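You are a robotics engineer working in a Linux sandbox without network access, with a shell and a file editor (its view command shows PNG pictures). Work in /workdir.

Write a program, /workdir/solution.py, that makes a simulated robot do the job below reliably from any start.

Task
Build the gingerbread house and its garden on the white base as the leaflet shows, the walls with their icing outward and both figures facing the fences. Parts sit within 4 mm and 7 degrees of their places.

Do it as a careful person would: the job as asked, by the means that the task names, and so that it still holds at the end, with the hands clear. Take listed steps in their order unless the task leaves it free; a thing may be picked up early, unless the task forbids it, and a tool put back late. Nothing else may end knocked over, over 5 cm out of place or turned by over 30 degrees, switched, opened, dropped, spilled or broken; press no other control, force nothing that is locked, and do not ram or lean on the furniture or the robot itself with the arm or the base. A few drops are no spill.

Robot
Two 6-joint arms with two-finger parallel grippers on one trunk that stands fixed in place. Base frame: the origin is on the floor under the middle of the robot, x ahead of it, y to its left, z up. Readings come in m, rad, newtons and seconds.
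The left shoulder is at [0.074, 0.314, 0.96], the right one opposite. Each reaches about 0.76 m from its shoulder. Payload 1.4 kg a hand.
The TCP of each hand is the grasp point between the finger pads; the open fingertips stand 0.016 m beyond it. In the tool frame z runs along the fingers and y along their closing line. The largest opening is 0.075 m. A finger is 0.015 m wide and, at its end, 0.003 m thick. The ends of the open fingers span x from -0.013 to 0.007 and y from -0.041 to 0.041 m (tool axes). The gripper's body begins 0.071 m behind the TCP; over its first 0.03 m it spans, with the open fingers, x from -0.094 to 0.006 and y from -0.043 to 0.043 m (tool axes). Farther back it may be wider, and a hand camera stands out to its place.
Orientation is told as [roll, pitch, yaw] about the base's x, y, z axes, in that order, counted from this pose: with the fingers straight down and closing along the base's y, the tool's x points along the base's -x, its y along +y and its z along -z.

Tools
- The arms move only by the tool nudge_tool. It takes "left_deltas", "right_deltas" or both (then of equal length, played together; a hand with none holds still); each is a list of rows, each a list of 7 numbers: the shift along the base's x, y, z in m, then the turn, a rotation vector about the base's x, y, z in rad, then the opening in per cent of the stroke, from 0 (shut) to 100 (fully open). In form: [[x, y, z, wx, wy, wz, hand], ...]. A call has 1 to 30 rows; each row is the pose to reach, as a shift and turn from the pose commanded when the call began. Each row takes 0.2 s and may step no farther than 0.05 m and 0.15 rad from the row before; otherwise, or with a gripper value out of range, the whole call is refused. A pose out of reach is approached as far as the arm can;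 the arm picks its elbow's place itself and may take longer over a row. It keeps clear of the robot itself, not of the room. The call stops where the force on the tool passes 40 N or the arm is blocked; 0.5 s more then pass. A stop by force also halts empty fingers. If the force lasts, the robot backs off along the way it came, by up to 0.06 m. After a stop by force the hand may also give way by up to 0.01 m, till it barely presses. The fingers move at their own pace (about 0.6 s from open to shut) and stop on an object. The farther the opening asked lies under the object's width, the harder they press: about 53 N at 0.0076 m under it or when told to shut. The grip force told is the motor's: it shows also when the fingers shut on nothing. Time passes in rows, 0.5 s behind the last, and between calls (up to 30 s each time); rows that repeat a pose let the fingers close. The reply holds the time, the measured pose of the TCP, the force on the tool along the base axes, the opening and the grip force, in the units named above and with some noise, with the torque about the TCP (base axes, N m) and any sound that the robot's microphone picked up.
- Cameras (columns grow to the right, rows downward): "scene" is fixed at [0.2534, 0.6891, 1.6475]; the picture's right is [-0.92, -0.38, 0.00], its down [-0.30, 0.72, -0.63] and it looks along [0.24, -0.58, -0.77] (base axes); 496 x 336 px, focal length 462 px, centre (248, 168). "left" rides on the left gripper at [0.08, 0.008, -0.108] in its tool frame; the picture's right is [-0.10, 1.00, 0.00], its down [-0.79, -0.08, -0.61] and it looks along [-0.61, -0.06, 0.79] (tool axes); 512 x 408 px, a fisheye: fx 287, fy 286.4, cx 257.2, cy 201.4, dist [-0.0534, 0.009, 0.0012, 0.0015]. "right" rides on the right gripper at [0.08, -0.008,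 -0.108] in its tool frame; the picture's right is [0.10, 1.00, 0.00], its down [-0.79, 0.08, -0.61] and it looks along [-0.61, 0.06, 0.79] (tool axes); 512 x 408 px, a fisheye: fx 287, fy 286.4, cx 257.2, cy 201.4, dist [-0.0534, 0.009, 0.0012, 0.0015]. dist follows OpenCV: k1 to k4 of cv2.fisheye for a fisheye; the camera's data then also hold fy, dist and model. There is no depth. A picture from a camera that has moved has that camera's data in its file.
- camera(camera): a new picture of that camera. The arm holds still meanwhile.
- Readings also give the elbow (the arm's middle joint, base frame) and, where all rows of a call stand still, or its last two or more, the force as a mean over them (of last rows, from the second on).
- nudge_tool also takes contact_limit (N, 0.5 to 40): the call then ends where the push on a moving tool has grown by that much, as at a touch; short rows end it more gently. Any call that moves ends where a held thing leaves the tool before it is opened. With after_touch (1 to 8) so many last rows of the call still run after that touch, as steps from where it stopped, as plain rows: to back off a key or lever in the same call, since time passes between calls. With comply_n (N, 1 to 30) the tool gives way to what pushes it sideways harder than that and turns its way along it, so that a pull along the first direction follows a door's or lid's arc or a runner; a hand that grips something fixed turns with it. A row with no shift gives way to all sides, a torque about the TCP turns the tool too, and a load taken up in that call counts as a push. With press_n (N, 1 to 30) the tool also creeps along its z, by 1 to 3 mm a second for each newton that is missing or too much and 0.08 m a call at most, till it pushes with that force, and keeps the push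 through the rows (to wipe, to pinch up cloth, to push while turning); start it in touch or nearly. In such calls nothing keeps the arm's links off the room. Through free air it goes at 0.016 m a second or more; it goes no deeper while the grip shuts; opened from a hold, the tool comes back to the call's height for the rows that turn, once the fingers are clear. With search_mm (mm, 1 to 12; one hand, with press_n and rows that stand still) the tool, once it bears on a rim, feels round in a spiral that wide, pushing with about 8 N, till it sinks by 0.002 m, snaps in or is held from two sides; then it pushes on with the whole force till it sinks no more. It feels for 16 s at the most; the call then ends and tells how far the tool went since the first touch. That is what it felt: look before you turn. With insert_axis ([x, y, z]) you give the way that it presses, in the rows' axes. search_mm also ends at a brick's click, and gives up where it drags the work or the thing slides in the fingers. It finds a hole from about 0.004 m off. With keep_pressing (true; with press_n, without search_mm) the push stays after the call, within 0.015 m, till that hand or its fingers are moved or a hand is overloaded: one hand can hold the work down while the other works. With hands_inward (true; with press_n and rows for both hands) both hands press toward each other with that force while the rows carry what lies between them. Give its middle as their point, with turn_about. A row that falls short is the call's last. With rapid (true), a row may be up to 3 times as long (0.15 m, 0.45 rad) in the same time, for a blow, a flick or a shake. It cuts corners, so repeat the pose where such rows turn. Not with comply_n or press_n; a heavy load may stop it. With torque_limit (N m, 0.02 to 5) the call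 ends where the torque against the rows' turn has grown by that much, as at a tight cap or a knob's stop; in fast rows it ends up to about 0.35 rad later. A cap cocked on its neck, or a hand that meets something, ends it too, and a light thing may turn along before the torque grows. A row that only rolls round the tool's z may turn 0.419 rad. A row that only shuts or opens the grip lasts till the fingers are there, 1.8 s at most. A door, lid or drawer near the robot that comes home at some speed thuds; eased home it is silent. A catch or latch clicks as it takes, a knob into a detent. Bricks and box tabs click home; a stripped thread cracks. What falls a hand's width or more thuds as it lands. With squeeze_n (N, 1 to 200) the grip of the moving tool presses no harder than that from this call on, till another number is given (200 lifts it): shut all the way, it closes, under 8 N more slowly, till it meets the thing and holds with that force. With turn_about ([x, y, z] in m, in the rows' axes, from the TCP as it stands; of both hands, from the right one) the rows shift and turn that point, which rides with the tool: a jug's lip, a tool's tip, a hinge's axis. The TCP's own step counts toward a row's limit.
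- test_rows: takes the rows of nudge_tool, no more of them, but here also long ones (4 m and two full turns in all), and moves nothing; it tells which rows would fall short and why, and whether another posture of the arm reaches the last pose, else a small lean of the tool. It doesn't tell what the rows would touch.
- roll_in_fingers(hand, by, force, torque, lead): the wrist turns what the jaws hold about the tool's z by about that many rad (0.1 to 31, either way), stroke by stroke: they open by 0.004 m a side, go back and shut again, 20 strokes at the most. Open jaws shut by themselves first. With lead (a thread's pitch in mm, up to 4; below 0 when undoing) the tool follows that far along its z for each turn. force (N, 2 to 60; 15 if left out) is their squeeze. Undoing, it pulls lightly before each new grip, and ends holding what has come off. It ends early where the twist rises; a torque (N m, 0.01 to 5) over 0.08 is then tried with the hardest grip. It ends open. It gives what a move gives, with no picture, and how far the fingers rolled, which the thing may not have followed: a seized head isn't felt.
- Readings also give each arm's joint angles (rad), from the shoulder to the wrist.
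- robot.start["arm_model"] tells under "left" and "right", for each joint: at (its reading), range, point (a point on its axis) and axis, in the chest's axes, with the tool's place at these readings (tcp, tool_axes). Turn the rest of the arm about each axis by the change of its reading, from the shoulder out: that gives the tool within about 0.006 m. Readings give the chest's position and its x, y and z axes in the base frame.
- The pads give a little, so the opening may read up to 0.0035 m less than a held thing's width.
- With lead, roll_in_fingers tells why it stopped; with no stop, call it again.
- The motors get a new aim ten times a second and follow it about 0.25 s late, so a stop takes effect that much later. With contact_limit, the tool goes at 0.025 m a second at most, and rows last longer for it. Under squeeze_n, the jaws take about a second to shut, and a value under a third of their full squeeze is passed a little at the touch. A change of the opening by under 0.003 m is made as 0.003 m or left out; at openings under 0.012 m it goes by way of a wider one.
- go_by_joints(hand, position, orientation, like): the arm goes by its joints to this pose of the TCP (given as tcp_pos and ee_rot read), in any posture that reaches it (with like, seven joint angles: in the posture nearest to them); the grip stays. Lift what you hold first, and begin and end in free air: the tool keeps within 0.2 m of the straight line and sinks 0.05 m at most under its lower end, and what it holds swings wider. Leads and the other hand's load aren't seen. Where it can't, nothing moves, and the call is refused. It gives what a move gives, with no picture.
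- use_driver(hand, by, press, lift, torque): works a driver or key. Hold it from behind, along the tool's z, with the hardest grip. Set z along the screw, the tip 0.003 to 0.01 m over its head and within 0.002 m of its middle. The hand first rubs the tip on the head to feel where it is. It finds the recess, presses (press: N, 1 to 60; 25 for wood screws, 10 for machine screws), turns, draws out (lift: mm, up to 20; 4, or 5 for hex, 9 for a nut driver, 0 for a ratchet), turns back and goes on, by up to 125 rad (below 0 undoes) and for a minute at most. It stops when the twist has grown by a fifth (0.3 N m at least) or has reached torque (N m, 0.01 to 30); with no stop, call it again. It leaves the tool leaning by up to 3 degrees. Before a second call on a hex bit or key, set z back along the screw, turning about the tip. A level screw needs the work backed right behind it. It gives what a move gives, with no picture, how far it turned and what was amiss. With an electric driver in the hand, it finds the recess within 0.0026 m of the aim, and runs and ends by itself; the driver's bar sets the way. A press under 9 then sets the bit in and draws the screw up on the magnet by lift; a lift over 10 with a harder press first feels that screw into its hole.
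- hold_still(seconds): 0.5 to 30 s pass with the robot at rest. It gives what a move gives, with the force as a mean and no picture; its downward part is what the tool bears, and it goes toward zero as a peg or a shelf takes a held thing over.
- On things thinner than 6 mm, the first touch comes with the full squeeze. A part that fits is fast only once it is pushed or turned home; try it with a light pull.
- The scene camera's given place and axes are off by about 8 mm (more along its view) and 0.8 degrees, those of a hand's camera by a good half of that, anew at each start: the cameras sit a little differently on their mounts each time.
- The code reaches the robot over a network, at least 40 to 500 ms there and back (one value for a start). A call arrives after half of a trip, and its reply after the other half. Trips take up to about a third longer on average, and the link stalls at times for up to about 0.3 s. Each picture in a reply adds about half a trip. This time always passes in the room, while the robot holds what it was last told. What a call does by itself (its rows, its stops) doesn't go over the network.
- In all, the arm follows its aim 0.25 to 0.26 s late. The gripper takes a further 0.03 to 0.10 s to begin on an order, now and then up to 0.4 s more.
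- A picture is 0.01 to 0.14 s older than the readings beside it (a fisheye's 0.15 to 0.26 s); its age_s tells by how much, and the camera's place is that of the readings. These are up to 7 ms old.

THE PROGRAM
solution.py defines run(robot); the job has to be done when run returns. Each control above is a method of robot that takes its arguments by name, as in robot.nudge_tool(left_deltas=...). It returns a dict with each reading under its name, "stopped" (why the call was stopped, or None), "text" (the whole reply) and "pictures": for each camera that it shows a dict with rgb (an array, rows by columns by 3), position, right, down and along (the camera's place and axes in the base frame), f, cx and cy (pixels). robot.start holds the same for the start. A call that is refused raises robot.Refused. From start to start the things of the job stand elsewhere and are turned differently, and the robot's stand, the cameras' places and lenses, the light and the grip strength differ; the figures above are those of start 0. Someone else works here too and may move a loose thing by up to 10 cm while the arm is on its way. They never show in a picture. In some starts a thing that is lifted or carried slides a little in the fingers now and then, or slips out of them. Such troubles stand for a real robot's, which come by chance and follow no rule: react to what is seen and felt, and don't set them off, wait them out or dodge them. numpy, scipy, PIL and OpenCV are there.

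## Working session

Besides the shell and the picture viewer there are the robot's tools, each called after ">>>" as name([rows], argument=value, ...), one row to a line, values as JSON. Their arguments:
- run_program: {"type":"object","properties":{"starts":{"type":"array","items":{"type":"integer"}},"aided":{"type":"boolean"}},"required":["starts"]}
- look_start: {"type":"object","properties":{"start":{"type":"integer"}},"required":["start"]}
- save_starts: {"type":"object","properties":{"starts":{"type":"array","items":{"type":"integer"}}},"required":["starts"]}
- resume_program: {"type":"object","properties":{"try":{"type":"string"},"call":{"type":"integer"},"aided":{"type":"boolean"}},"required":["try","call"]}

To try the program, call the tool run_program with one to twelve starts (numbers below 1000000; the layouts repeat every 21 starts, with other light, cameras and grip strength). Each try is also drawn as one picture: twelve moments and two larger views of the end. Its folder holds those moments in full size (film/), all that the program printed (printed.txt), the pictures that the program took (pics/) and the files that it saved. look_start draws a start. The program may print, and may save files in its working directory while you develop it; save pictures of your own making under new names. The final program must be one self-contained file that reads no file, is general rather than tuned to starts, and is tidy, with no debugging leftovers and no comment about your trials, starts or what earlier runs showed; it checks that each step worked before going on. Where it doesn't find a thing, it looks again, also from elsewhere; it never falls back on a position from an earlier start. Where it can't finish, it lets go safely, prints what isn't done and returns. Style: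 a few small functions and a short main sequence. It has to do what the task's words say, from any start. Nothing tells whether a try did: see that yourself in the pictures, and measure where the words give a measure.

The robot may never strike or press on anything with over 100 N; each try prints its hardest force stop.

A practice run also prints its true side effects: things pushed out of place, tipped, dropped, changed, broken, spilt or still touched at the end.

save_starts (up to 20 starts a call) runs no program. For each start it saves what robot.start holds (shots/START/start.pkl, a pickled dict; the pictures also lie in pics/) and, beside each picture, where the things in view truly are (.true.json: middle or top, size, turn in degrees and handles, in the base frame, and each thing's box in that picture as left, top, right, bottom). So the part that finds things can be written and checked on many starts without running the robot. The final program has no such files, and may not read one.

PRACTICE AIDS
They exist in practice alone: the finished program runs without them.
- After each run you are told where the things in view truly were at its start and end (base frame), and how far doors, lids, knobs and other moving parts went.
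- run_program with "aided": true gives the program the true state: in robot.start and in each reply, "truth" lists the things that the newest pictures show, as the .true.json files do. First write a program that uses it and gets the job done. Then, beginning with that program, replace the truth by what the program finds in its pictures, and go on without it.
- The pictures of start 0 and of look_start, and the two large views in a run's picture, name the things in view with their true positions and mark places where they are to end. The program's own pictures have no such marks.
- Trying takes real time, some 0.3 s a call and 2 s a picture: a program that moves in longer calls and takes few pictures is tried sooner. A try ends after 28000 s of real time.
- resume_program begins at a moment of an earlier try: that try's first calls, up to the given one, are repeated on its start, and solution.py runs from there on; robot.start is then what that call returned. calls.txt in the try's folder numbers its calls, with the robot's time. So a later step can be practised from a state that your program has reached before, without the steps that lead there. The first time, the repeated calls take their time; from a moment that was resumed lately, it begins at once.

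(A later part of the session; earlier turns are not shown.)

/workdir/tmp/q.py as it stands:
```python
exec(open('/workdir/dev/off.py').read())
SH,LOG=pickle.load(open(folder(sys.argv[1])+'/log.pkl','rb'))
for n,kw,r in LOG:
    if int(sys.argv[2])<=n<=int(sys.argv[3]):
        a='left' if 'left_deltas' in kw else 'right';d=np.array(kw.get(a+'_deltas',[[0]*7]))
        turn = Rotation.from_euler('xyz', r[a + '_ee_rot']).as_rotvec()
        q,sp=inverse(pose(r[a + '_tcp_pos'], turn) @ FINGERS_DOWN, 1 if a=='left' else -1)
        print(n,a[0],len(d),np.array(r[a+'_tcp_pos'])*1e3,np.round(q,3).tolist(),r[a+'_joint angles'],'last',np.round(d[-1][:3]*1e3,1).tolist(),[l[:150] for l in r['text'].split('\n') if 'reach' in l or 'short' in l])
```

```bash
cd /workdir; grep -h "^\[[0-9]*\] [a-z ]* \[" runs/036_start21[0378]/out.txt | cut -c1-130; cat shots/0/pics/000_scene.true.json | head -c 1500
```

```text
[9]   look [516 524] [262 337]  
[12]   look [363 366] [406 446]  
[14]   look [656 680] [241 315]  
[16]   look [547 609] [197 269]  
[21]   look [474 527] [121 210]  
[23]   look [589 590] [262 353]  
[26]   look [669 670] [113 138]  
[28]   look [472 521] [221 303]  
[30]   look [ 84 151] [215 339]  
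[32]   look [209 212] [123 244]  
[34]   look [ 51 107] [218 343]  
[36]   look [248 248] [169 234]  
[38]   look [ 98 148] [223 301]  
[40]   look [139 139] [137 231]  
[44]   look [443 469] [277 358]  
[46]   look [405 425] [358 568]  
[46] chimney [ 0.  0. 25.] r c4.8 tilt 20 camdn lean 0/0 open 46/46 to [ -68. -296.]
[51]   look [384 445] [355 539]  
[53]   cage [-3.9  0.2 -3.9] [-0.3 -0.6 -0.1] 
[54]   cage [ 2.2 -0.9  2.4] [0.  0.2 0.1] 
[55]   cage [-1.4  1.2 -3.1] [-0.  -0.1 -0. ] 
[56]   cage [-0.9 -0.8  1.1] [0.1 0.1 0.1] 
[63]   look [227 293] [191 249]  
[67]   look [223 263] [202 290]  
[67]   hover [ 0.  -1.   6.2] [-5.6 -0.3  0.2] 
[70]   look [237 283] [214 286]  
[70]   hover [ 1.4 -1.   6.6] [-0.9 -0.   0.1] 
[71]   home [ 1.8 -2.6  2.4] [-1.3 -0.4  0.1] 
[75]   look [296 367] [201 258]  
[79]   look [26 50] [208 260]  
[81]   look [50 50] [126 167]  
[86]   look [498 505] [196 255]  
[88]   cage [-0.7  4.1 -9.4] [-0.9 -0.2  0.1] 
[89]   cage [-1.3  3.6 -9. ] [-1.   0.1  0.2] 
[90]   cage [ 0.4  2.1 -8.9] [-0.7  0.2 -0.2] 
[91]   cage [-2.1 -0.4  1.7] [-0.1 -0.5  0.1] 
[101]   look [474 485] [224 285]  
[101]   base [-37.6  -0.2  -0. ] [0.  0.  1.4] 
[102]   look [481 486] [225 284]  
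[102]   base [-37.7  -0.2  -0. ] [0.  0.  1.4] 
[102] gable [ 0.  0. 80.] l c12.4 tilt 20 camup lean -15/21 open 32/42 to [84.  0.]
[106]   look [ 86 125] [299 321]  
[108]   cage [-5.3 -1.   5.8] [-0.1 -0.6  0.2] 
[109]   cage [-1.9  1.8  1.1] [-0.6 -0.2 -0.3] 
[110]   cage [-0.1  1.8  1. ] [-0.2 -0.2 -0.1] 
[111]   cage [-1.7  0.9 -1.7] [-0.5 -0.2 -0.1] 
[119]   look [1018 1022] [414 475]  
[124]   look [957 970] [340 381]  
[124]   hover [-0.4  0.4 16.6] [ 0.6 -0.1 -0.5] 
[127]   look [932 941] [310 346]  
[127]   down [-2.8  1.1 10.3] [ 1.1  0.5 -0.6] 
[128]   home [-3.5  2.  11.7] [ 1.2  0.7 -0.6] 
[133]   look [722 729] [360 402]  
[133] gable [ 0.  0. 80.] l c11.5 tilt  9 camup lean -24/-6 open 39/27 to [-14.   0.]
[138]   look [107 121] [195 247]  
[140]   cage [ 1.4 -6.9 -2.5] [ 1.2 -0.1  0.4] 
[141]   cage [ 0.6 -3.3 -1.5] [0.6 0.3 0.3] 
[142]   cage [-0.5 -0.1 -0.8] [-0.2 -0.1 -0.3] 
[149]   look [721 728] [736 922]  
[154]   look [652 661] [751 954]  
[154]   hover [ 1.5 18.9 13.2] [9.5 0.3 1. ] 
[158]   look [653 664] [713 910]  
[158]   hover [-2.4  0.2 15.7] [ 0.2  0.4 -0.1] 
[161]   look [657 664] [736 919]  
[161]   hover [ 0.3  0.5 21.7] [0.1 0.1 0. ] 
[164]   look [667 673] [747 953]  
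[164]   down [1.6 0.5 9.3] [-0.1 -0.1 -0.1] 
[165]   home [ 1.7 -0.3  7.2] [-0.1 -0.1  0. ] 
[170]   look [652 658] [687 902]  
[170] wall [  0. -32.  52.] l c8.6 tilt 50 camdn lean 0/-3 open 27/26 to [ 35. -44.]
[176]   look [ 96 121] [224 368]  
[178]   cage [-1.6  0.9 -0.3] [-0.1  0.1  0.1] 
[184]   look [341 414] [161 259]  
[190]   look [294 372] [112 208]  
[190]   hover [ 1.2 -0.1 14.1] [-1.5 -0.2 -0.3] 
[196]   look [296 375] [115 209]  
[196]   hover [ 0.8 -0.2 12.3] [-1.7 -0.4 -0.2] 
[199]   look [297 371] [114 204]  
[199]   down [ 0.3 -1.4 10.2] [-2.1 -0.4 -0.1] 
[205]   look [308 385] [114 209]  
[205]   down [ 1.6  2.  -2.3] [ 3.  -0.2 -0.2] 
[206]   home [ 2.8  1.1 -1.3] [ 3.  -0.4 -0. ] 
[212]   look [370 438] [126 236]  
[212] wall [ 0. 16. 52.] l c5.2 tilt 39 camdn lean -6/0 open 25/27 to [35. 44.]
[218]   look [19 24] [380 516]  
[220]   cage [ 1.6 -1.8  2.7] [ 0.3 -0.4 -0.2] 
[221]   cage [-3.5 -4.9 -5.6] [ 0.7  0.1 -0.3] 
[222]   cage [-0.2 -0.4  0.3] [ 0.1  0.2 -0.3] 
[230]   look [473 499] [257 292]  
[236]   look [413 452] [374 408]  
[236]   hover [ 3.5 -3.5 20.7] [-0.6 -2.5 -0.7] 
[242]   look [411 450] [368 410]  
[242]   hover [ 1.6 -0.7 12.9] [-0.5  0.4  0.1] 
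[248]   look [396 440] [375 426]  
[248]   hover [-0.5  0.9 22. ] [3.4 1.  0.3] 
[251]   look [403 444] [351 384]  
[251]   down [0.  1.6 7.8] [3.9 0.8 0.2] 
[255]   look [414 455] [356 410]  
[255]   down [0.6 1.9 9.7] [ 1.2 -0.3  0.2] 
[259]   look [415 463] [348 390]  
[259]   down [0.8 1.  8.8] [ 0.6 -0.2  0.1] 
[260]   home [0.1 1.8 3. ] [ 0.8 -0.3  0.1] 
[264]   look [432 471] [442 520]  
[264] roof [ 0.  0. 19.] r c6.2 tilt  3 camup lean 0/0 open 40/40 to [ -60. -104.]
[269]   look [193 276] [205 224]  
[271]   cage [-0.5 -0.2  2.2] [-0.   0.  -0.1] 
[272]   cage [-0.6  0.8  0.4] [-0.2  0.  -0. ] 
[280]   look [186 203] [397 541]  
[284]   look [211 214] [395 565]  
[284]   hover [-1.4  1.5  3.5] [ 0.7  0.4 -0.3] 
[287]   look [219 221] [383 568]  
[287]   hover [-3.1  2.3  3.9] [ 0.  -0.1 -0.3] 
[291]   look [218 224] [405 581]  
[291]   hover [-2.2  0.9  6.4] [-0.1  0.1 -0. ] 
[292]   home [-1.3 -0.  -0.9] [-0.1  0.  -0. ] 
[296]   look [209 211] [419 563]  
[296] roof [ 0.  0. 18.] l c3.2 tilt 27 camdn lean 0/0 open 40/40 to [35. 30.]
[302]   look [ 99 117] [164 205]  
[304]   cage [-5.2 -0.4 -5.3] [ 0.  -0.7 -0.2] 
[305]   cage [0.2 0.4 1. ] [-0.2 -0.1  0.1] 
[312]   look [382 385] [421 501]  
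[316]   look [364 371] [385 463]  
[316]   hover [0.6 5.  1.9] [ 0.2 -0.1 -0.1] 
[319]   look [363 370] [401 476]  
[319]   hover [1.1 0.6 3.6] [-0.1 -0.1 -0. ] 
[320]   home [-0.1 -0.1  2.3] [-0.1  0.2 -0.3] 
[324]   look [386 386] [496 584]  
[324] chimney [ 0.  0. 25.] r c6.5 tilt 12 camdn lean 0/0 open 46/46 to [-76. -96.]
[329]   look [133 192] [157 197]  
[331]   cage [-1.2  0.1 -1.4] [-0.4  0.2  0. ] 
[337]   look [788 813] [468 665]  
[341]   look [775 804] [438 636]  
[341]   hover [-1.6  1.3  4.6] [-0.1 -0.  -0.1] 
[342]   home [-2.2 -1.2  2.2] [-0.3 -0.  -0. ] 
[346]   look [728 750] [436 609]  
[346] chimney [ 0.  0. 25.] l c3.5 tilt 43 camdn lean 0/0 open 50/50 to [35.  0.]
[351]   look [207 229] [133 183]  
[353]   cage [-6.  -0.4 -2.5] [ 0.1 -0.7 -0.2] 
[354]   cage [-2.9  1.  -0.7] [-0.1 -0.3  0. ] 
[355]   cage [-1.5 -0.4 -0.1] [ 0.2 -0.1 -0. ] 
[361]   look [341 379] [367 424]  
[365]   look [345 388] [348 405]  
[365]   hover [11.5  0.5  2.9] [ 0.5 -3.7  0.1] 
[368]   look [327 370] [327 391]  
[368]   hover [2.  1.2 2.2] [-0.1 -0.2  0.4] 
[372]   look [330 373] [332 395]  
[372]   hover [-11.2  -0.5   8. ] [ 0.5 18.5 -0.1] 
[377]   look [394 444] [504 569]  
[377]   hover [ 30.9 -39.   -3.3] [-3.9 -2.2  1.7] 
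[382]   look [399 439] [479 557]  
[382]   hover [ 29.4 -38.  -10.1] [-4.4 -7.5  2.4] 
[387]   look [365 411] [416 481]  
[387]   hover [ -0.4 -20.    6.3] [-3.4 -1.1  2.5] 
[392]   look [354 395] [358 422]  
[392]   hover [-0.3  7.   2.9] [ 1.1  1.7 -0.3] 
[397]   look [410 474] [301 434]  
[397]   hover [ 13.6   1.7 -13.4] [-0.6 -3.3 -0.5] 
[402]   look [602 706] [218 415]  
[407]   look [583 674] [221 411]  
[407]   hover [2.5 0.9 7. ] [ 0.3 -7.4  0.1] 
[410]   look [479 561] [224 410]  
[410]   hover [ 1.3 -2.1  3. ] [-0.4 -0.7 -0.1] 
[413]   look [486 566] [216 396]  
[413]   hover [1.3 0.1 4.9] [-0.1 -0.3 -0.1] 
[414]   home [0.9 0.8 1.4] [ 0.2 -0.1 -0. ] 
[418]   look [513 571] [250 471]  
[418] chimney [ 0.  0. 25.] l c3.7 tilt 43 camdn lean 0/0 open 50/50 to [35.  0.]
[423]   look [307 329] [141 309]  
[425]   cage [-0.  -2.2  0.4] [ 0.1 -0.4 -0.1] 
[426]   cage [-1.1 -0.8 -0.5] [ 0.1 -0.1 -0.3] 
[432]   look [333 390] [242 381]  
[436]   look [327 391] [239 384]  
[436]   hover [ 2.1 -1.1  4.9] [-0.2 -1.2  0.2] 
[437]   home [ 4.5 -1.5 -6.1] [-0.5 -1.6  0. ] 
[441]   look [334 392] [280 423]  
[444]   look [260 275] [230 329]  
[446]   look [201 212] [225 326]  
[449]   look [251 267] [244 372]  
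[451]   look [413 442] [219 282]  
[453]   look [271 280] [259 353]  
[455]   look [365 384] [282 404]  
[458]   look [100 153] [273 343]  
[460]   look [126 130] [345 457]  
[464]   look [384 385] [335 437]  
[466]   look [188 202] [140 248]  
[468]   look [308 331] [326 460]  
[470]   look [191 319] [150 249]  
[474]   look [50 50] [251 294]  
[476]   look [101 106] [217 302]  
[480]   look [224 252] [373 492]  
[482]   look [142 224] [198 454]  
[484]   look [144 227] [452 685]  
[486]   look [184 240] [581 790]  
[488]   look [12 54] [459 682]  
[490]   look [82 98] [668 876]  
[493]   look [174 221] [265 332]  
[495]   look [113 113] [418 704]  
[498]   look [242 243] [627 766]  
[500]   look [197 251] [370 481]  
[502]   look [119 181] [397 591]  
[504]   look [39 57] [392 676]  
[506]   look [0 0] [436 470]  
[508]   look [55 81] [559 703]  
[508] forked tree [  0. -12.  54.] r c6.0 tilt 50 camdn lean 0/-12 open 27/30 to [  40. -114.]
[513]   look [193 204] [ 78 165]  
[515]   cage [-0.2 -1.3  0.2] [-0.3  0.  -0.2] 
[521]   look [787 850] [236 356]  
[525]   look [741 780] [267 480]  
[525]   hover [-1.  -3.8 17.6] [-0.6  0.2  0.1] 
[528]   look [738 782] [254 467]  
[528]   hover [-1.7 -2.  20.9] [0.5 0.3 0.1] 
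[531]   look [755 798] [237 432]  
[531]   hover [-1.   0.7 24.7] [ 0.4 -0.3  0.3] 
[534]   look [721 757] [256 485]  
[534]   down [ 0.1  1.  11.2] [ 0.9 -0.8  0.5] 
[537]   look [720 761] [250 479]  
[537]   down [0.8 0.1 8.5] [ 0.3 -0.7  0.3] 
[538]   home [2.7 2.2 8.9] [ 0.3 -0.8  0.3] 
[543]   look [671 690] [270 477]  
[543] pointed tree [  0. -18.  53.] r c6.5 tilt 59 camdn lean 6/0 open 28/27 to [  40. -114.]
[548]   look [73 89] [290 416]  
[550]   cage [0.9 0.7 1.9] [-0.4 -0.1  0.4] 
[551]   cage [ 0.1  0.8 -0.1] [-0.3 -0.2  0.1] 
[559]   look [98 98] [142 187]  
[564]   look [102 106] [150 197]  
[564]   hover [ 0.5 -2.1 84.1] [-0.4 -0.2  0.4] 
[567]   look [105 105] [155 194]  
[567]   hover [ 1.6 -1.2 85.5] [ 0.2  0.1 -0.1] 
[570]   look [105 105] [156 193]  
[570]   hover [ 0.6 -0.2 83.8] [-0.3  0.  -0.1] 
[573]   look [106 106] [142 171]  
[573]   down [ 0.9 -1.6 71.1] [-0.3  0.1 -0.1] 
[576]   look [124 126] [103 117]  
[576]   down [ 1.3 -0.9 35.8] [-0.1  0.3 -0.1] 
[579]   look [201 219] [89 95]  
[579]   down [ 0.5 -1.6  6.6] [-0.6  0.5 -0. ] 
[580]   home [-0.7  0.2  2.4] [-0.4  0.6  0.2] 
[584]   look [238 248] [ 75 112]  
[584] figure [ 0.  0. 45.] l c6.9 tilt 20 camdn lean 0/-15 open 27/32 to [ -45. -114.]
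[589]   look [105 152] [303 576]  
[591]   cage [-1.5  1.3  1. ] [-0.1  0.1  0.4] 
[592]   cage [ 0.4  0.5 -2. ] [-0.3 -0.3 -0. ] 
[593]   cage [-0.3  1.3  0.9] [-0.2  0.2  0. ] 
[599]   look [356 380] [ 731 1026]  
[604]   look [357 379] [ 750 1040]  
[604]   hover [-1.3  1.8 16.5] [ 0.5 -0.1 -0.2] 
[607]   look [358 382] [ 764 1044]  
[607]   hover [-0.5  1.2 19.6] [ 0.1  0.3 -0.1] 
[610]   look [370 399] [ 708 1034]  
[610]   down [ 1.9 -0.5  7.5] [ 0.1 -0.7 -0.2] 
[611]   home [ 3.1 -1.2  7.6] [ 0.2 -0.7 -0.2] 
[616]   look [334 354] [ 722 1003]  
[616] figure [ 0.  0. 45.] l c3.1 tilt 24 camup lean 0/0 open 27/27 to [  0. 112.]
[623]   look [44 94] [517 740]  
[625]   cage [-1.4  0.4  2.7] [-0.  -0.2 -0.3] 
[626]   cage [-0.5  1.7  1.6] [-0.1 -0.3  0. ] 
[627]   cage [1.3 1.5 0.4] [-0.1  0.4  0. ] 
[628]   cage [ 0.2 -1.4 -1. ] [ 0.1 -0.1  0.1] 
[635]   look [495 556] [551 717]  
[639]   look [481 542] [531 686]  
[639]   hover [ 0.1  1.8 18.7] [ 0.4  0.  -0.2] 
[643]   look [481 543] [535 697]  
[643]   hover [-0.2 -0.2 18.3] [-0.4  0.3 -0.1] 
[646]   look [479 546] [543 682]  
[646]   down [ 0.3  0.2 11.4] [-0.2  0.3 -0.1] 
[649]   look [513 579] [522 657]  
[649]   down [-0.4  0.9  2.9] [ 0.2  0.3 -0.3] 
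[650]   home [-0.   0.6  2.6] [ 0.2  0.3 -0.1] 
[654]   look [477 548] [580 773]  
[654] stick [ 0.  0. 52.] r c3.3 tilt 50 camdn lean 0/0 open 32/32 to [-85. 120.]
[659]   look [75 84] [271 541]  
[661]   cage [ 1.   0.3 -0.3] [ 0.2 -0.   0.1] 
[667]   look [340 379] [ 762 1117]  
[671]   look [259 310] [ 658 1078]  
[671]   hover [ 2.7 -2.5 21.3] [-0.1 -0.8 -0.4] 
[676]   look [216 276] [ 672 1101]  
[676]   hover [-0.8  1.3 20.3] [ 0.1 -0.2  0.1] 
[679]   look [140 194] [ 668 1071]  
[679]   down [1.4 1.3 7.3] [ 0.4 -0.9 -0.2] 
[680]   home [5.3 1.8 6.7] [ 0.7 -1.8 -0.6] 
[684]   look [197 239] [ 734 1149]  
[684] fence [ 0.  0. 28.] l c3.4 tilt  0 camdn lean 0/0 open 27/27 to [-90.  52.]
[690]   look [187 197] [165 201]  
[692]   cage [-0.5  0.1 -0.9] [ 0.4  0.3 -0.1] 
[698]   look [247 279] [ 745 1014]  
[702]   look [182 225] [ 735 1029]  
[702]   hover [ 0.2  0.1 18.5] [-0.5  0.3 -0.1] 
[705]   look [175 214] [ 744 1042]  
[705]   down [ 1.3 -0.5 10.3] [ 0.4 -0.2 -0.1] 
[708]   look [169 206] [ 752 1057]  
[708]   down [ 0.8 -1.5  3.2] [-0.4 -0.3 -0.4] 
[709]   home [ 2.2 -1.5 -1.7] [-0.4 -0.6 -0.4] 
[713]   look [262 294] [ 719 1005]  
[713] fence [ 0.  0. 28.] r c4.0 tilt 20 camdn lean 0/0 open 27/27 to [-90. -52.]
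[718]   look [201 207] [181 251]  
[720]   cage [2.9 4.8 5. ] [-1.2  0.2  0.6] 
[721]   cage [ 1.3  0.4 -0.2] [-0.1 -0.1 -0. ] 
[727]   look [227 239] [ 878 1250]  
[731]   look [154 191] [ 880 1276]  
[731]   hover [-1.9 -0.  18. ] [-0.2  0.3 -0.1] 
[736]   look [139 200] [ 850 1283]  
[736]   hover [-0.7 -1.6 19.3] [ 0.  -0.1 -0.1] 
[739]   look [148 193] [ 871 1292]  
[739]   down [ 1.5 -3.   9. ] [-2.5 -0.6  0.4] 
[742]   look [145 192] [ 876 1298]  
[742]   down [ 2.2 -8.9 10.1] [-2.6 -2.3 -0.4] 
[746]   look [139 185] [ 868 1289]  
[746]   down [ 2.2 -2.2 12.1] [ 0.1 -0.5 -0.5] 
[749]   look [143 187] [ 879 1273]  
[749]   hover [-1.3 -2.5 17.8] [ 0.3 -0.   0.1] 
[752]   look [149 189] [ 866 1277]  
[752]   hover [-3.8  5.4 20.1] [ 0.1  2.2 -0. ] 
[757]   look [158 191] [ 902 1299]  
[757]   hover [-0.5 -1.3 20.6] [-0.1  0.1  0. ] 
[760]   look [145 182] [ 918 1331]  
[760]   down [ 2.4 -2.2  6.8] [-0.1 -2.5 -0.6] 
[761]   home [ 5.1 -1.6 -0.3] [ 0.1 -3.2 -0.7] 
[765]   look [178 210] [ 877 1251]  
[9]   look [558 560] [343 374]  
[12]   look [470 492] [278 308]  
[14]   look [544 548] [167 241]  
[16]   look [425 425] [201 242]  
[21]   look [758 771] [330 371]  
[23]   look [383 460] [192 314]  
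[25]   look [626 632] [ 78 137]  
[28]   look [546 620] [183 293]  
[30]   look [228 296] [209 299]  
[32]   look [221 227] [204 311]  
[34]   look [135 197] [299 351]  
[36]   look [185 185] [163 277]  
[38]   look [ 94 167] [226 309]  
[40]   look [214 217] [ 97 181]  
[42]   look [650 652] [377 413]  
[44]   look [417 466] [304 344]  
[46]   look [369 370] [152 186]  
[48]   look [246 319] [170 183]  
[50]   look [704 707] [253 259]  
[52]   look [582 594] [133 170]  
[55]   look [173 219] [286 330]  
[57]   look [54 64] [375 605]  
[59]   look [132 157] [294 322]  
[61]   look [18 18] [376 509]  
[63]   look [340 392] [327 341]  
[65]   look [76 86] [426 636]  
[68]   look [79 90] [425 485]  
[70]   look [221 227] [418 527]  
[74]   look [575 587] [149 280]  
[76]   cage [ 0.  -2.3 -7.3] [ 0.4 -0.3 -0.3] 
[77]   cage [0.4 2.1 1.5] [-0.4  0.1  0.4] 
[78]   cage [-1.2 -1.1 -0.4] [ 0.4 -0.1 -0.1] 
[88]   look [563 580] [154 291]  
[88]   base [-37.5   2.7   0. ] [ 0.   0.  -1.5] 
[89]   look [573 586] [159 293]  
[89]   base [-37.5   2.5   0. ] [ 0.   0.  -1.5] 
[89] gable [  0. -30.  70.] l c10.6 tilt 20 camdn lean -12/6 open 31/30 to [-14.   0.]
< truncated lines 356-760 >
...0.4] 
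[329]   look [135 142] [133 135]  
[329]   down [-1.8  1.2 37.6] [ 1.5 -0.1 -0.4] 
[332]   look [177 193] [101 102]  
[332]   down [-1.3 -0.4 10.8] [ 1.2 -0.2 -0.4] 
[335]   look [198 216] [104 106]  
[335]   down [-0.4  0.5  7.4] [0.1 0.1 0.2] 
[336]   home [-0.9  0.   1. ] [-0.2  0.1  0.1] 
[340]   look [210 217] [122 122]  
[340] figure [ 0.  0. 45.] r c3.0 tilt 20 camdn lean 0/0 open 27/27 to [ -45. -114.]
[345]   look [105 107] [569 603]  
[347]   cage [-1.8 -0.9  0.2] [ 0.2 -0.5 -0.3] 
[348]   cage [-0.2  0.6 -1.8] [0.  0.  0.2] 
[355]   look [725 734] [604 767]  
[359]   look [640 709] [594 767]  
[359]   hover [ 0.4 -2.1 18.6] [-0.5  0.6 -0.3] 
[362]   look [692 720] [585 753]  
[362]   hover [ 1.4 -0.3 19.1] [-0.3  0.3  0.1] 
[365]   look [615 717] [587 737]  
[365]   down [ 0.7 -1.   5.4] [-0.9  0.7  0.1] 
[366]   home [-0.9 -1.6  0.2] [-0.9  0.7  0.1] 
[370]   look [638 672] [622 781]  
[370] figure [ 0.  0. 45.] l c3.0 tilt 15 camdn lean 0/0 open 27/27 to [  0. 112.]
[376]   look [67 73] [628 847]  
[378]   cage [ 1.1 -1.2  1.7] [ 0.7  0.6 -0. ] 
[379]   cage [ 0.7 -1.7  1.5] [ 0.4  0.4 -0.1] 
[380]   cage [-0.1  0.1  0.1] [ 0.2 -0.  -0. ] 
[386]   look [701 802] [589 766]  
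[390]   look [665 780] [558 748]  
[390]   hover [ 0.2 -0.3 20. ] [-0.6  0.1  0.3] 
[393]   look [669 786] [560 738]  
[393]   down [-0.2  0.4  5.6] [-0.4  0.2  0.1] 
[394]   home [-0.8  0.8  0.5] [-0.4 -0.   0.1] 
[398]   look [608 700] [571 732]  
[398] stick [ 0.  0. 52.] r c3.0 tilt  9 camdn lean 0/0 open 32/32 to [-85. 120.]
[403]   look [136 167] [181 283]  
[405]   cage [ 2.4 -1.9  0.6] [0.4 0.3 0.2] 
[406]   cage [-2.4 -0.4 -1.3] [-0.  -0.4 -0. ] 
[407]   cage [0.1 0.2 0.5] [ 0.1 -0.1 -0.1] 
[413]   look [514 526] [ 888 1442]  
[417]   look [501 514] [ 859 1431]  
[417]   hover [ 0.6  0.9 21. ] [-0.1 -0.3 -0.1] 
[420]   look [492 511] [ 894 1402]  
[420]   down [0.4 0.1 9. ] [-0.2 -0.5 -0.1] 
[421]   home [0.4 0.4 8.4] [-0.2 -0.6  0. ] 
[425]   look [470 484] [ 900 1463]  
[425] fence [ 0.  0. 28.] l c3.4 tilt  0 camdn lean 0/0 open 27/27 to [-90.  52.]
[430]   look [192 206] [177 212]  
[432]   cage [ 2.2 -1.4  3.3] [ 0.3  0.  -0.2] 
[433]   cage [-0.9  0.2 -0.5] [ 0.1 -0.1 -0. ] 
[439]   look [264 274] [716 887]  
[443]   look [210 224] [714 897]  
[443]   hover [-0.3  0.2 19.9] [-0.2  0.2  0.1] 
[446]   look [204 217] [716 899]  
[446]   down [0.5 0.4 8.4] [0.3 0.2 0.1] 
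[447]   home [ 0.6 -0.2 -0.7] [0.5 0.1 0. ] 
[451]   look [263 272] [720 867]  
[451] fence [ 0.  0. 28.] r c3.4 tilt  0 camdn lean 0/0 open 27/27 to [-90. -52.]
[456]   look [215 216] [159 248]  
[458]   cage [-1.   0.7 -0.2] [ 0.1 -0.3 -0. ] 
[464]   look [323 327] [ 906 1114]  
[468]   look [263 278] [ 894 1105]  
[468]   hover [ 0.4  2.1 18.1] [0.1 0.3 0.3] 
[472]   look [259 278] [ 886 1109]  
[472]   hover [ 0.3  0.8 19. ] [-0.2  0.2  0.3] 
[475]   look [249 265] [ 873 1113]  
[475]   down [0.1 0.8 9.5] [-1.2  0.4  0.3] 
[478]   look [246 262] [ 882 1116]  
[478]   down [ 0.8 -0.3  7.9] [-1.8  0.3  1.1] 
[479]   home [-1.2 -1.  -0.8] [-2.   0.7  1.1] 
[483]   look [270 284] [ 901 1062]  
[486]   look [94 94] [253 323]  
[488]   look [71 71] [308 436]  
[491]   look [165 209] [193 343]  
[493]   look [169 208] [242 326]  
[495]   look [123 123] [527 666]  
[497]   look [226 231] [514 542]  
[9]   look [639 662] [287 377]  
[12]   look [355 356] [292 295]  
[14]   look [550 550] [186 208]  
[16]   look [421 421] [269 298]  
[20]   look [746 746] [329 350]  
[22]   look [390 478] [134 237]  
[25]   look [582 603] [45 45]  
[27]   look [576 582] [179 223]  
[29]   look [57 91] [223 357]  
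[31]   look [320 327] [134 262]  
[33]   look [117 159] [284 420]  
[35]   look [161 174] [412 552]  
[37]   look [148 202] [235 312]  
[39]   look [169 176] [375 536]  
[43]   look [578 584] [196 285]  
[45]   cage [ 0.6 -3.2 -8.8] [0.8 0.  0. ] 
[46]   cage [ 0.6 -2.4 -8.3] [ 0.4 -0.   0.1] 
[47]   cage [ 1.1 -0.6  0.6] [-0.  -0.   0.2] 
[57]   look [548 558] [141 275]  
[57]   base [-37.9   4.    0. ] [ 0.   0.  -1.8] 
[58]   look [549 558] [140 276]  
[58]   base [-38.    3.9   0. ] [ 0.   0.  -1.8] 
[58] gable [ 0.  0. 80.] l c9.4 tilt 20 camdn lean -9/6 open 29/28 to [-14.   0.]
[63]   look [23 23] [151 190]  
[65]   cage [-0.1 -1.  -3.1] [0.5 0.2 0. ] 
[66]   cage [-0.1  0.9 -0.1] [-0.1 -0.1  0.2] 
[74]   look [842 850] [387 575]  
[78]   look [794 802] [370 561]  
[78]   hover [-1.1 -1.4 19.8] [-0.4  0.2 -0. ] 
[81]   look [805 816] [368 549]  
[81]   down [-1.9 -0.7 10. ] [-0.5  0.6  0. ] 
[84]   look [834 848] [370 537]  
[84]   down [-2.3 -0.5  3.3] [-0.4  0.7  0.5] 
[85]   home [-2.   0.2  4.8] [-0.3  0.6  0.5] 
[90]   look [741 748] [351 542]  
[90] gable [ 0.  0. 94.] r c4.0 tilt 70 camdn lean 0/0 open 27/27 to [84.  0.]
[95]   look [288 300] [76 96]  
[97]   cage [1.6 1.6 3.7] [-0.9 -0.4  0.1] 
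[98]   cage [0.9 1.  2.2] [-0.4 -0.3 -0.1] 
[99]   cage [-0.1 -1.1 -0.9] [ 0.1 -0.   0.1] 
[105]   look [627 633] [163 180]  
[110]   look [639 655] [154 165]  
[110]   hover [-0.3  1.7 15.5] [ 0.2  0.  -0.3] 
[113]   look [656 660] [141 160]  
[113]   down [ 0.4 -0.4  7.9] [0.7 0.3 0.3] 
[114]   home [-0.4 -2.2  4.6] [0.5 0.6 0.4] 
[118]   look [619 638] [155 166]  
[118] gable [ 0.  0. 80.] l c6.7 tilt 39 camdn lean -15/0 open 32/27 to [-14.   0.]
[124]   look [106 106] [197 399]  
[126]   cage [ 1.5  2.4 -1.8] [-0.2  0.1  0.1] 
[127]   cage [-0.5  1.1  1.1] [-0.2 -0.1 -0.2] 
[134]   look [625 643] [289 408]  
[138]   look [648 661] [289 403]  
[138]   hover [ 1.   1.7 18.9] [ 0.7  0.1 -0.1] 
[143]   look [678 692] [292 407]  
[143]   hover [-1.5  2.3 17.1] [0.4 0.5 0.2] 
[147]   look [628 641] [290 404]  
[147]   hover [ 0.6  0.8 19.9] [0.3 0.1 0. ] 
[150]   look [704 718] [275 387]  
[150]   down [0.4 0.8 5.9] [0.3 0.2 0.1] 
[151]   home [0.7 0.3 0.2] [0.2 0.2 0.1] 
[155]   look [643 659] [323 432]  
[155] wall [  0. -16.  52.] l c5.1 tilt 39 camdn lean 0/0 open 27/27 to [ 35. -44.]
[160]   look [84 96] [325 510]  
[162]   cage [-2.6  1.4 -2.3] [-0.3 -0.1  0.5] 
[163]   cage [-0.4  0.9  0.7] [ 0.1 -0.2  0.1] 
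[169]   look [424 466] [153 201]  
[175]   look [362 408] [144 170]  
[175]   hover [ 1.   0.6 18.2] [-0.4 -0.4 -0.1] 
[178]   look [336 390] [129 149]  
[178]   down [ 0.2 -0.6 12.3] [-0.7 -0.2 -0.1] 
[182]   look [325 371] [106 125]  
[182]   down [0.6 0.5 1.8] [-0.3 -0.3 -0.3] 
[183]   home [0.  0.2 0.2] [-0.5 -0.2 -0.2] 
[187]   look [420 467] [188 216]  
[187] wall [ 0.  0. 52.] l c4.4 tilt 29 camdn lean 0/-6 open 27/26 to [35. 44.]
[192]   look [70 70] [548 648]  
[194]   cage [0.6 0.2 1.2] [ 0.2 -0.2  0.1] 
[202]   look [493 501] [219 274]  
[208]   look [388 392] [363 407]  
[208]   hover [ 0.6  0.1 20. ] [-0.3 -0.1 -0.1] 
[211]   look [382 393] [325 386]  
[211]   down [-1.  -1.6  7.6] [-1.   0.2 -0.2] 
[212]   home [-1.  -0.9  3.2] [-0.9 -0.  -0.3] 
[217]   look [397 398] [450 494]  
[217] roof [ 0.  0. 18.] r c6.1 tilt  3 camdn lean 0/0 open 40/40 to [-60. -96.]
[222]   look [108 128] [230 328]  
[224]   cage [-3.9 -1.4 -5.2] [ 0.6 -1.1 -0.1] 
[225]   cage [-3.6 -1.6 -2.5] [ 0.4 -0.5 -0.1] 
[226]   cage [ 0.4 -0.7 -0.4] [-0.1 -0.3  0.1] 
[232]   look [348 378] [662 808]  
[236]   look [393 421] [621 774]  
[236]   hover [ 0.4 -1.6  5.8] [-0.5 -0.1 -0.3] 
[237]   home [-0.  -1.6 -1.4] [-0.3 -0.1 -0.3] 
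[241]   look [396 412] [689 848]  
[241] roof [ 0.  0. 18.] l c3.1 tilt 23 camdn lean 0/0 open 40/40 to [35. 30.]
[246]   look [133 133] [191 244]  
[248]   cage [-4.3  0.  -3.6] [ 0.3 -0.7 -0. ] 
[249]   cage [-1.6 -0.4  0.3] [-0.1  0.  -0.1] 
[255]   look [455 457] [541 680]  
[260]   look [445 446] [534 660]  
[260]   hover [-0.1  2.3  3.3] [ 0. -0.  0.] 
[261]   home [-0.4  0.8 -0.5] [ 0.1 -0.1 -0. ] 
[265]   look [478 488] [559 713]  
[265] roof [ 0.  0. 18.] r c3.3 tilt 36 camdn lean 0/0 open 40/40 to [ 35. -30.]
[270]   look [104 139] [123 162]  
[272]   cage [-1.8 -1.3 -1.2] [ 0.1 -0.2 -0.1] 
[273]   cage [-1.  -0.3  0.5] [ 0.2 -0.2  0. ] 
[279]   look [428 429] [350 478]  
[283]   look [436 440] [348 481]  
[283]   hover [-0.9  1.4  3.9] [ 0.1 -0.  -0.1] 
[284]   home [-1.1 -0.2  1.2] [ 0.   0.1 -0.2] 
[288]   look [443 446] [383 513]  
[288] chimney [ 0.  0. 25.] r c4.0 tilt 36 camdn lean 0/0 open 50/50 to [35.  0.]
[293]   look [0 0] [144 233]  
[295]   cage [-1.2  3.8 -2.2] [-0.8  0.   0.2] 
[296]   cage [-0.  -0.8  0.1] [ 0.3 -0.2 -0.1] 
[302]   look [288 288] [420 477]  
[306]   look [317 323] [392 453]  
[306]   hover [-3.3  1.6  3.4] [ 0.3  8.3 -0.3] 
[311]   look [300 323] [317 412]  
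[311]   hover [17.5 35.  -5.9] [ 5.7 -1.8 -1.8] 
[316]   look [294 323] [316 396]  
[316]   hover [15.4 32.  -4.7] [ 4.6 -8.7 -2.4] 
[321]   look [322 327] [410 476]  
[321]   hover [ -4.6 -10.5   6.3] [-1.3  7.   0.6] 
[326]   look [194 349] [164 481]  
[326]   hover [12.9  5.  -9.4] [ 1.7 -8.1  0.5] 
[331]   look [326 329] [396 462]  
[331]   hover [-1.5 -0.6  6.7] [-0.1  2.5 -0.3] 
[332]   home [-2.9  0.1  2.7] [-0.1  2.7 -0.3] 
[336]   look [306 309] [455 515]  
[336] forked tree [ 0. 12. 54.] r c3.0 tilt  9 camup lean 0/0 open 27/27 to [  40. -114.]
[341]   look [193 240] [131 190]  
[343]   cage [-1.8 -0.   3.4] [-0.7  0.4 -0.2] 
[344]   cage [0.7 0.6 2.6] [-0.4  0.3 -0.1] 
[345]   cage [-1.  -0.6 -0.1] [ 0.1  0.1 -0. ] 
[352]   look [411 411] [479 554]  
[356]   look [395 398] [461 551]  
[356]   hover [ 1.6  0.1 17.5] [ 0.3 -0.4 -0.3] 
[359]   look [373 380] [465 554]  
[359]   hover [ 0.4 -0.6 21.2] [-0.2  0.3  0.2] 
[362]   look [392 393] [449 535]  
[362]   down [0.2 0.7 5.9] [0.1 0.3 0.1] 
[363]   home [-1.5  1.1 -0.9] [0.2 0.5 0.1] 
[367]   look [365 366] [460 531]  
[367] pointed tree [  0. -18.  53.] r c7.2 tilt 39 camdn lean 0/0 open 27/27 to [  40. -114.]
[373]   look [60 71] [397 480]  
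[375]   cage [1.3 0.5 1.3] [-0.4  0.   0.1] 
[382]   look [267 273] [249 332]  
[386]   look [272 280] [220 304]  
[386]   hover [ 0.4 -1.  86.3] [-0.1  0.5  0.2] 
[389]   look [269 277] [221 304]  
[389]   down [ 1.  -3.  72.1] [-0.8  0.3  0.2] 
[392]   look [278 284] [211 281]  
[392]   down [-1.8 -1.4 45.5] [ 0.   1.1 -0.4] 
[395]   look [274 282] [200 276]  
[395]   down [-1.  -0.4 38.3] [ 0.1  0.1 -0.6] 
[398]   look [340 354] [180 251]  
[398]   down [-0.8  1.1  3.5] [ 1.2  0.4 -0.9] 
[399]   home [-0.5  2.8  1.5] [ 1.6  0.4 -1. ] 
[403]   look [315 334] [208 307]  
[403] figure [ 0.  0. 45.] r c3.2 tilt 39 camdn lean 0/0 open 27/27 to [ -45. -114.]
[409]   look [145 156] [392 470]  
[411]   cage [-1.1 -0.3  0.3] [0.2 0.2 0.2] 
[417]   look [555 614] [361 564]  
[421]   look [522 645] [375 568]  
[421]   hover [-0.1 -1.  20.9] [-0.3 -0.2  0.2] 
[424]   look [508 610] [371 604]  
[424]   down [ 0.4 -0.6  7.9] [-0.  -0.3  0.2] 
[425]   home [ 0.5 -0.1  0.6] [-0.  -0.2  0.3] 
[429]   look [478 562] [392 618]  
[429] figure [ 0.  0. 45.] l c3.0 tilt 20 camdn lean 0/0 open 27/27 to [  0. 112.]
[434]   look [ 97 104] [728 883]  
[436]   cage [-0.4  1.3 -0.5] [-0.4 -0.2 -0.1] 
[442]   look [641 790] [518 718]  
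[446]   look [609 746] [536 758]  
[446]   hover [ 0.1  1.6 20.1] [ 0.5  0.  -0.2] 
[449]   look [611 759] [531 753]  
[449]   down [1.4 1.4 6.8] [ 0.7 -0.2 -0.2] 
[450]   home [1.1 1.1 0.5] [ 0.6  0.  -0.2] 
[454]   look [562 702] [538 749]  
[454] stick [ 0.  0. 52.] r c3.1 tilt 29 camdn lean 0/0 open 32/32 to [-85. 120.]
[459]   look [107 116] [301 544]  
[461]   cage [-0.7  1.4  0.4] [ 0.1  0.1 -0.1] 
[467]   look [392 445] [ 940 1107]  
[472]   look [373 433] [ 943 1275]  
[472]   hover [-33.9 -39.2   2.3] [-1.5  3.2 -0.2] 
[477]   look [371 446] [ 942 1252]  
[477]   hover [-30.  -36.4   2.7] [-1.6  0.9  2.8] 
[482]   look [119 386] [ 409 1395]  
[482]   hover [-39.  -39.1 -12.7] [-3.1  4.2  0.6] 
[487]   look [185 460] [ 409 1259]  
[487]   hover [-20.5 -29.4   8.6] [-0.7  0.2  0.4] 
[492]   look [335 404] [ 955 1281]  
[492]   hover [-33.1 -31.2   6.3] [-1.5  2.8 -0.4] 
[497]   look [101 365] [ 427 1302]  
[497]   hover [-36.5 -32.6 -12.9] [-3.1  4.6  0.4] 
[502]   look [348 421] [ 941 1252]  
[502]   hover [-32.8 -33.8  -1. ] [-1.6  8.3 -3.1] 
[507]   look [393 497] [ 818 1046]  
[507]   hover [-15.1 -27.    5.6] [-3.1  2.3 -0.3] 
[512]   look [169 234] [317 379]  
[517]   look [145 193] [314 385]  
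[517]   hover [2.3 2.5 7.6] [ 0.3 -0.6 -0.2] 
[520]   look [141 194] [321 398]  
[520]   hover [-0.4  0.4  6.2] [ 0.4 -0.2  0. ] 
[521]   home [-1.  -0.4 -1.2] [ 0.3 -0.2  0.1] 
[525]   look [166 234] [312 384]  
[529]   look [36 65] [297 367]  
[531]   look [56 71] [202 267]  
[531] fence [ 0.  0. 28.] l c3.4 tilt  0 camdn lean 0/0 open 27/27 to [-90.  52.]
[536]   look [218 222] [134 181]  
[538]   cage [-0.   1.  -0.2] [-0.1 -0.2 -0.1] 
[544]   look [298 312] [ 803 1036]  
[548]   look [235 253] [ 765 1037]  
[548]   hover [ 0.7  1.3 17.8] [ 1.1  0.4 -0.2] 
[551]   look [242 259] [ 768 1042]  
[551]   down [1.6 0.9 9.7] [ 1.9  0.3 -0.4] 
[554]   look [232 260] [ 775 1050]  
[554]   down [1.5 0.5 5.8] [ 0.8 -0.2 -0.2] 
[555]   home [1.3 0.5 1. ] [ 0.8 -0.1 -0.2] 
[559]   look [305 318] [ 723 1010]  
[559] fence [ 0.  0. 28.] r c3.4 tilt  0 camdn lean 0/0 open 27/27 to [-90. -52.]
[564]   look [186 187] [155 252]  
[566]   cage [ 1.  -0.3 -0.8] [0.  0.2 0.1] 
[572]   look [194 209] [ 761 1040]  
[577]   look [143 160] [ 781 1058]  
[577]   hover [ 0.5  1.1 18.4] [-0.1 -0.1 -0.4] 
[580]   look [124 140] [ 775 1061]  
[580]   down [-0.   1.   8.5] [ 0.1 -0.  -0.4] 
[581]   home [-0.1  0.7  0. ] [ 0.2 -0.1 -0.3] 
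[585]   look [188 199] [ 767 1010]  
{"time_s": 0.0, "things": [{"name": "gingerbread gable", "centre": [0.685, 0.295, 0.807], "size": [0.143, 0.007, 0.11], "yaw": -90.0, "tilt": 0, "foot_top_z": [0.752, 0.862], "box": [116, 196, 153, 255]}, {"name": "gingerbread wall", "centre": [0.575, 0.295, 0.784], "size": [0.091, 0.007, 0.064], "yaw": -90.0, "tilt": 0, "foot_top_z": [0.752, 0.816], "box": [170, 221, 195, 271]}, {"name": "gingerbread roof panel", "centre": [0.555, -0.172, 0.764], "size": [0.076, 0.13, 0.024], "yaw": 96.0, "tilt": 0, "foot_top_z": [0.752, 0.776], "box": [243, 99, 296, 129]}, {"name": "gingerbread figure", "centre": [0.46, 0.337, 0.787], "size": [0.05, 0.007, 0.07], "yaw": -90.0, "tilt": 0, "foot_top_z": [0.752, 0.822], "box": [218, 269, 231, 296]}, {"name": "wafer fence", "centre": [0.43, 0.105, 0.772], "size": [0.066, 0.007, 0.04], "yaw": -90.0, "tilt": 0, "foot_top_z": [0.752, 0.792], "box": [272, 187, 285, 216]}, {"name": "gingerbread gable", "centre": [0.63, 0.295, 0.807], "size": [0.143, 0.007, 0.11], "yaw": -90.0, "tilt": 0, "foot_top_z": [0.752, 0.862], "box": [139, 204, 175, 264]}, {"name": "gingerbread wall", "centre": [0.52, 0.295, 0.784], "size": [0.091, 0.007, 0.064], "yaw": -90.0, "tilt": 0, "foot_top_z": [0.752, 0.816], "box": [194, 230, 218, 280]}, {"name": "gingerbread roof panel", "centre": [0.72, -0.196, 0.764], "size": [0.076, 0.13, 0.024], "yaw": -44.0, "tilt": 0, "foot_top_z": [0.752, 0.776], "box": [193, 78, 245, 108]}, {"name": "gingerbread figure", "centre": [0.46, 0.2
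```

```bash
cd /workdir; sed -i 's/,r\[a+._joint angles.\],/,/' tmp/q.py; grep -v "look \[" runs/036_start218/out.txt | awk -F'[][]' '$2>=288 && $2<=333 || $2>=454 && $2<=482' | cut -c1-170; python tmp/q.py 036_218 299 312 | cut -c1-250; python tmp/q.py 036_218 464 476 | cut -c1-250
```

```text
[288]   placed 0.81 off 0.38 [-1.6 -1.1 -1.7] [1.7 0.3 0.2] | est-true [-7.  -0.4 -0.3] yaw -0.8 tilt 40/40
[288] CHECKPOINT put real 1036 cpu 96 clock 672
[288] chimney [ 0.  0. 25.] r c4.0 tilt 36 camdn lean 0/0 open 50/50 to [35.  0.]
[293]   rest 0.54 [-0.   0.1 -0.1] [0.2 0.4 0.3] | est-true [-9.2  0.1  0.5] yaw -0.1 tilt 1/0
[295]   cage [-1.2  3.8 -2.2] [-0.8  0.   0.2] 
[296]   cage [-0.  -0.8  0.1] [ 0.3 -0.2 -0.1] 
[297]   pinch 49.5 > 29.6 mm 10.9 N 1.8 s  
[298]   lifted 29.6 mm 11.1 N  
[302]   hold 0.37 0.28 10.9 N [ 1.7 -0.6  0.1] [-0.2 -0.3 -0.1] | est-true [-9.6 -0.8  0.3] yaw -1.4 tilt 0/1
[306]   hold 0.32 0.33 10.9 N [-2.9 -1.  -0.7] [ 0.2  8.1 -0.2] | est-true [-8.9 -0.8 -0.7] yaw -1.6 tilt 8/1
[306]   hover [-3.3  1.6  3.4] [ 0.3  8.3 -0.3] 
[311]   hold 0.28 0.28 10.3 N [-1.2  0.4 -0.1] [ 0.7  8.8 -0.2] | est-true [-8.7  2.5  1.2] yaw -1.1 tilt 6/11
[311]   hover [17.5 35.  -5.9] [ 5.7 -1.8 -1.8] 
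[316]   hold 0.29 0.32 10.1 N [ 0.5 -0.6  0.1] [ 0.1  1.2 -0.4] | est-true [-8.2  2.1 -0.8] yaw -1.9 tilt 10/10
[316]   hover [15.4 32.  -4.7] [ 4.6 -8.7 -2.4] 
[321]   hold 0.36 0.35 11.1 N [-3.  -0.4 -1.2] [ 0.2  7.8 -0.4] | est-true [-8.7 -0.8 -0.7] yaw -1.7 tilt 7/2
[321]   hover [ -4.6 -10.5   6.3] [-1.3  7.   0.6] 
[326]   hold 0.32 0.35 10.3 N [-1.6  0.4 -0.2] [ 0.8  1.7 -0.2] | est-true [ -6.8  -2.5 -10.4] yaw -1.0 tilt 8/8
[326]   hover [12.9  5.  -9.4] [ 1.7 -8.1  0.5] 
[331]   hold 0.35 0.28 10.6 N [-4.2 -0.2  0.2] [ 0.6  4.2 -0.3] | est-true [-6.7 -0.7  0.9] yaw -1.6 tilt 2/2
[331]   hover [-1.5 -0.6  6.7] [-0.1  2.5 -0.3] 
[332]   home [-2.9  0.1  2.7] [-0.1  2.7 -0.3] 
[454]   placed 0.58 off 0.31 [1.3 0.3 0.2] [ 0.  -0.2 -0.7] | est-true [-5.8  0.6  0.2] yaw -1.8 tilt 0/0
[454] CHECKPOINT put real 1657 cpu 172 clock 1071
[454] stick [ 0.  0. 52.] r c3.1 tilt 29 camdn lean 0/0 open 32/32 to [-85. 120.]
[459]   rest 0.46 [-0.1 -0.4 -0.1] [ 0.  -0.7  0. ] | est-true [-9.9  0.  -0.1] yaw -0.5 tilt 1/0
[461]   cage [-0.7  1.4  0.4] [ 0.1  0.1 -0.1] 
[462]   pinch 32.0 > 10.9 mm 5.9 N 1.0 s  
[463]   lifted 10.9 mm 5.4 N  
[467]   hold 0.33 0.42 5.9 N [7.2 2.6 1.3] [  3.2 -16.    2.6] | est-true [-7.2  0.7 -1.8] yaw 1.9 tilt 17/0
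[472]   hold 0.43 0.29 5.4 N [5.  2.1 1.2] [  2.9 -14.3   2.7] | est-true [-7.   1.5 -0.7] yaw 0.6 tilt 4/23
[472]   hover [-33.9 -39.2   2.3] [-1.5  3.2 -0.2] 
[477]   hold 0.24 0.25 5.2 N [3.1 1.5 3.8] [  2.8 -14.9   5.5] | est-true [-9.6  0.8  1.7] yaw 3.7 tilt 2/22
[477]   hover [-30.  -36.4   2.7] [-1.6  0.9  2.8] 
[482]   hold 0.37 0.41 5.3 N [5.1 2.2 6.4] [  2.6 -14.3   6. ] | est-true [ -8.8  -0.8 -11.9] yaw 2.4 tilt 5/40
[482]   hover [-39.  -39.1 -12.7] [-3.1  4.2  0.6] 
299 r 22 [552.3   5.2 935.2] [0.613, 0.922, 0.744, 0.908, 1.925, 0.618] last [89.9, 324.3, 120.0] []
300 l 25 [481.9 149.8 987.6] [0.216, 0.139, 1.843, 0.446, 1.003, -1.11] last [240.5, -351.3, -3.1] []
303 r 11 [553.2   6.7 908.5] [0.614, 0.935, 0.822, 0.829, 1.924, 0.617] last [1.3, -0.6, -18.1] []
304 r 14 [553.8   4.  908.8] [0.609, 0.916, 0.86, 0.802, 1.921, 0.616] last [0.1, -0.7, -3.4] []
307 r 19 [546.2 -15.8 903. ] [0.571, 1.172, 0.331, 1.246, 1.863, 0.621] last [-12.1, -8.0, -19.5] []
308 r 12 [541.  -16.6 896.2] [0.576, 1.227, 0.24, 1.314, 1.87, 0.628] last [-2.0, 2.7, -2.5] []
309 r 12 [542.5 -18.9 898.4] [0.573, 1.16, 0.371, 1.242, 1.877, 0.625] last [-0.4, 3.2, 2.6] []
312 r 13 [545.  -11.9 906.2] [0.578, 1.211, 0.24, 1.293, 1.865, 0.627] last [-2.7, 5.9, -3.7] []
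464 r 23 [436.5 133.  870.4] [0.903, 1.032, 0.754, 0.913, 1.915, 0.759] last [-11.3, 416.7, 10.4] []
465 l 23 [399.3 307.1 938.1] [-0.275, 0.252, 1.776, 1.151, 0.795, -1.677] last [160.0, -193.6, -49.9] []
468 r 18 [409.2  92.  815.7] [0.834, 1.374, 0.24, 1.407, 1.728, 0.794] last [-24.6, -35.7, -42.7] []
469 r 13 [416.4 100.3 823.5] [0.834, 1.359, 0.24, 1.37, 1.728, 0.791] last [1.4, 2.3, -2.1] []
470 r 12 [416.7 101.9 825.8] [0.833, 1.346, 0.259, 1.356, 1.72, 0.789] last [0.6, 1.2, 1.0] []
473 r 12 [420.  108.4 825.6] [0.844, 1.336, 0.282, 1.316, 1.745, 0.796] last [3.8, 6.2, 1.1] []
474 r 12 [420.  106.1 830.8] [0.841, 1.294, 0.346, 1.292, 1.741, 0.79] last [-0.5, -1.1, -0.1] []
475 r 12 [418.8 104.5 822.4] [0.843, 1.303, 0.36, 1.284, 1.748, 0.79] last [-1.4, -0.9, -2.4] []
```

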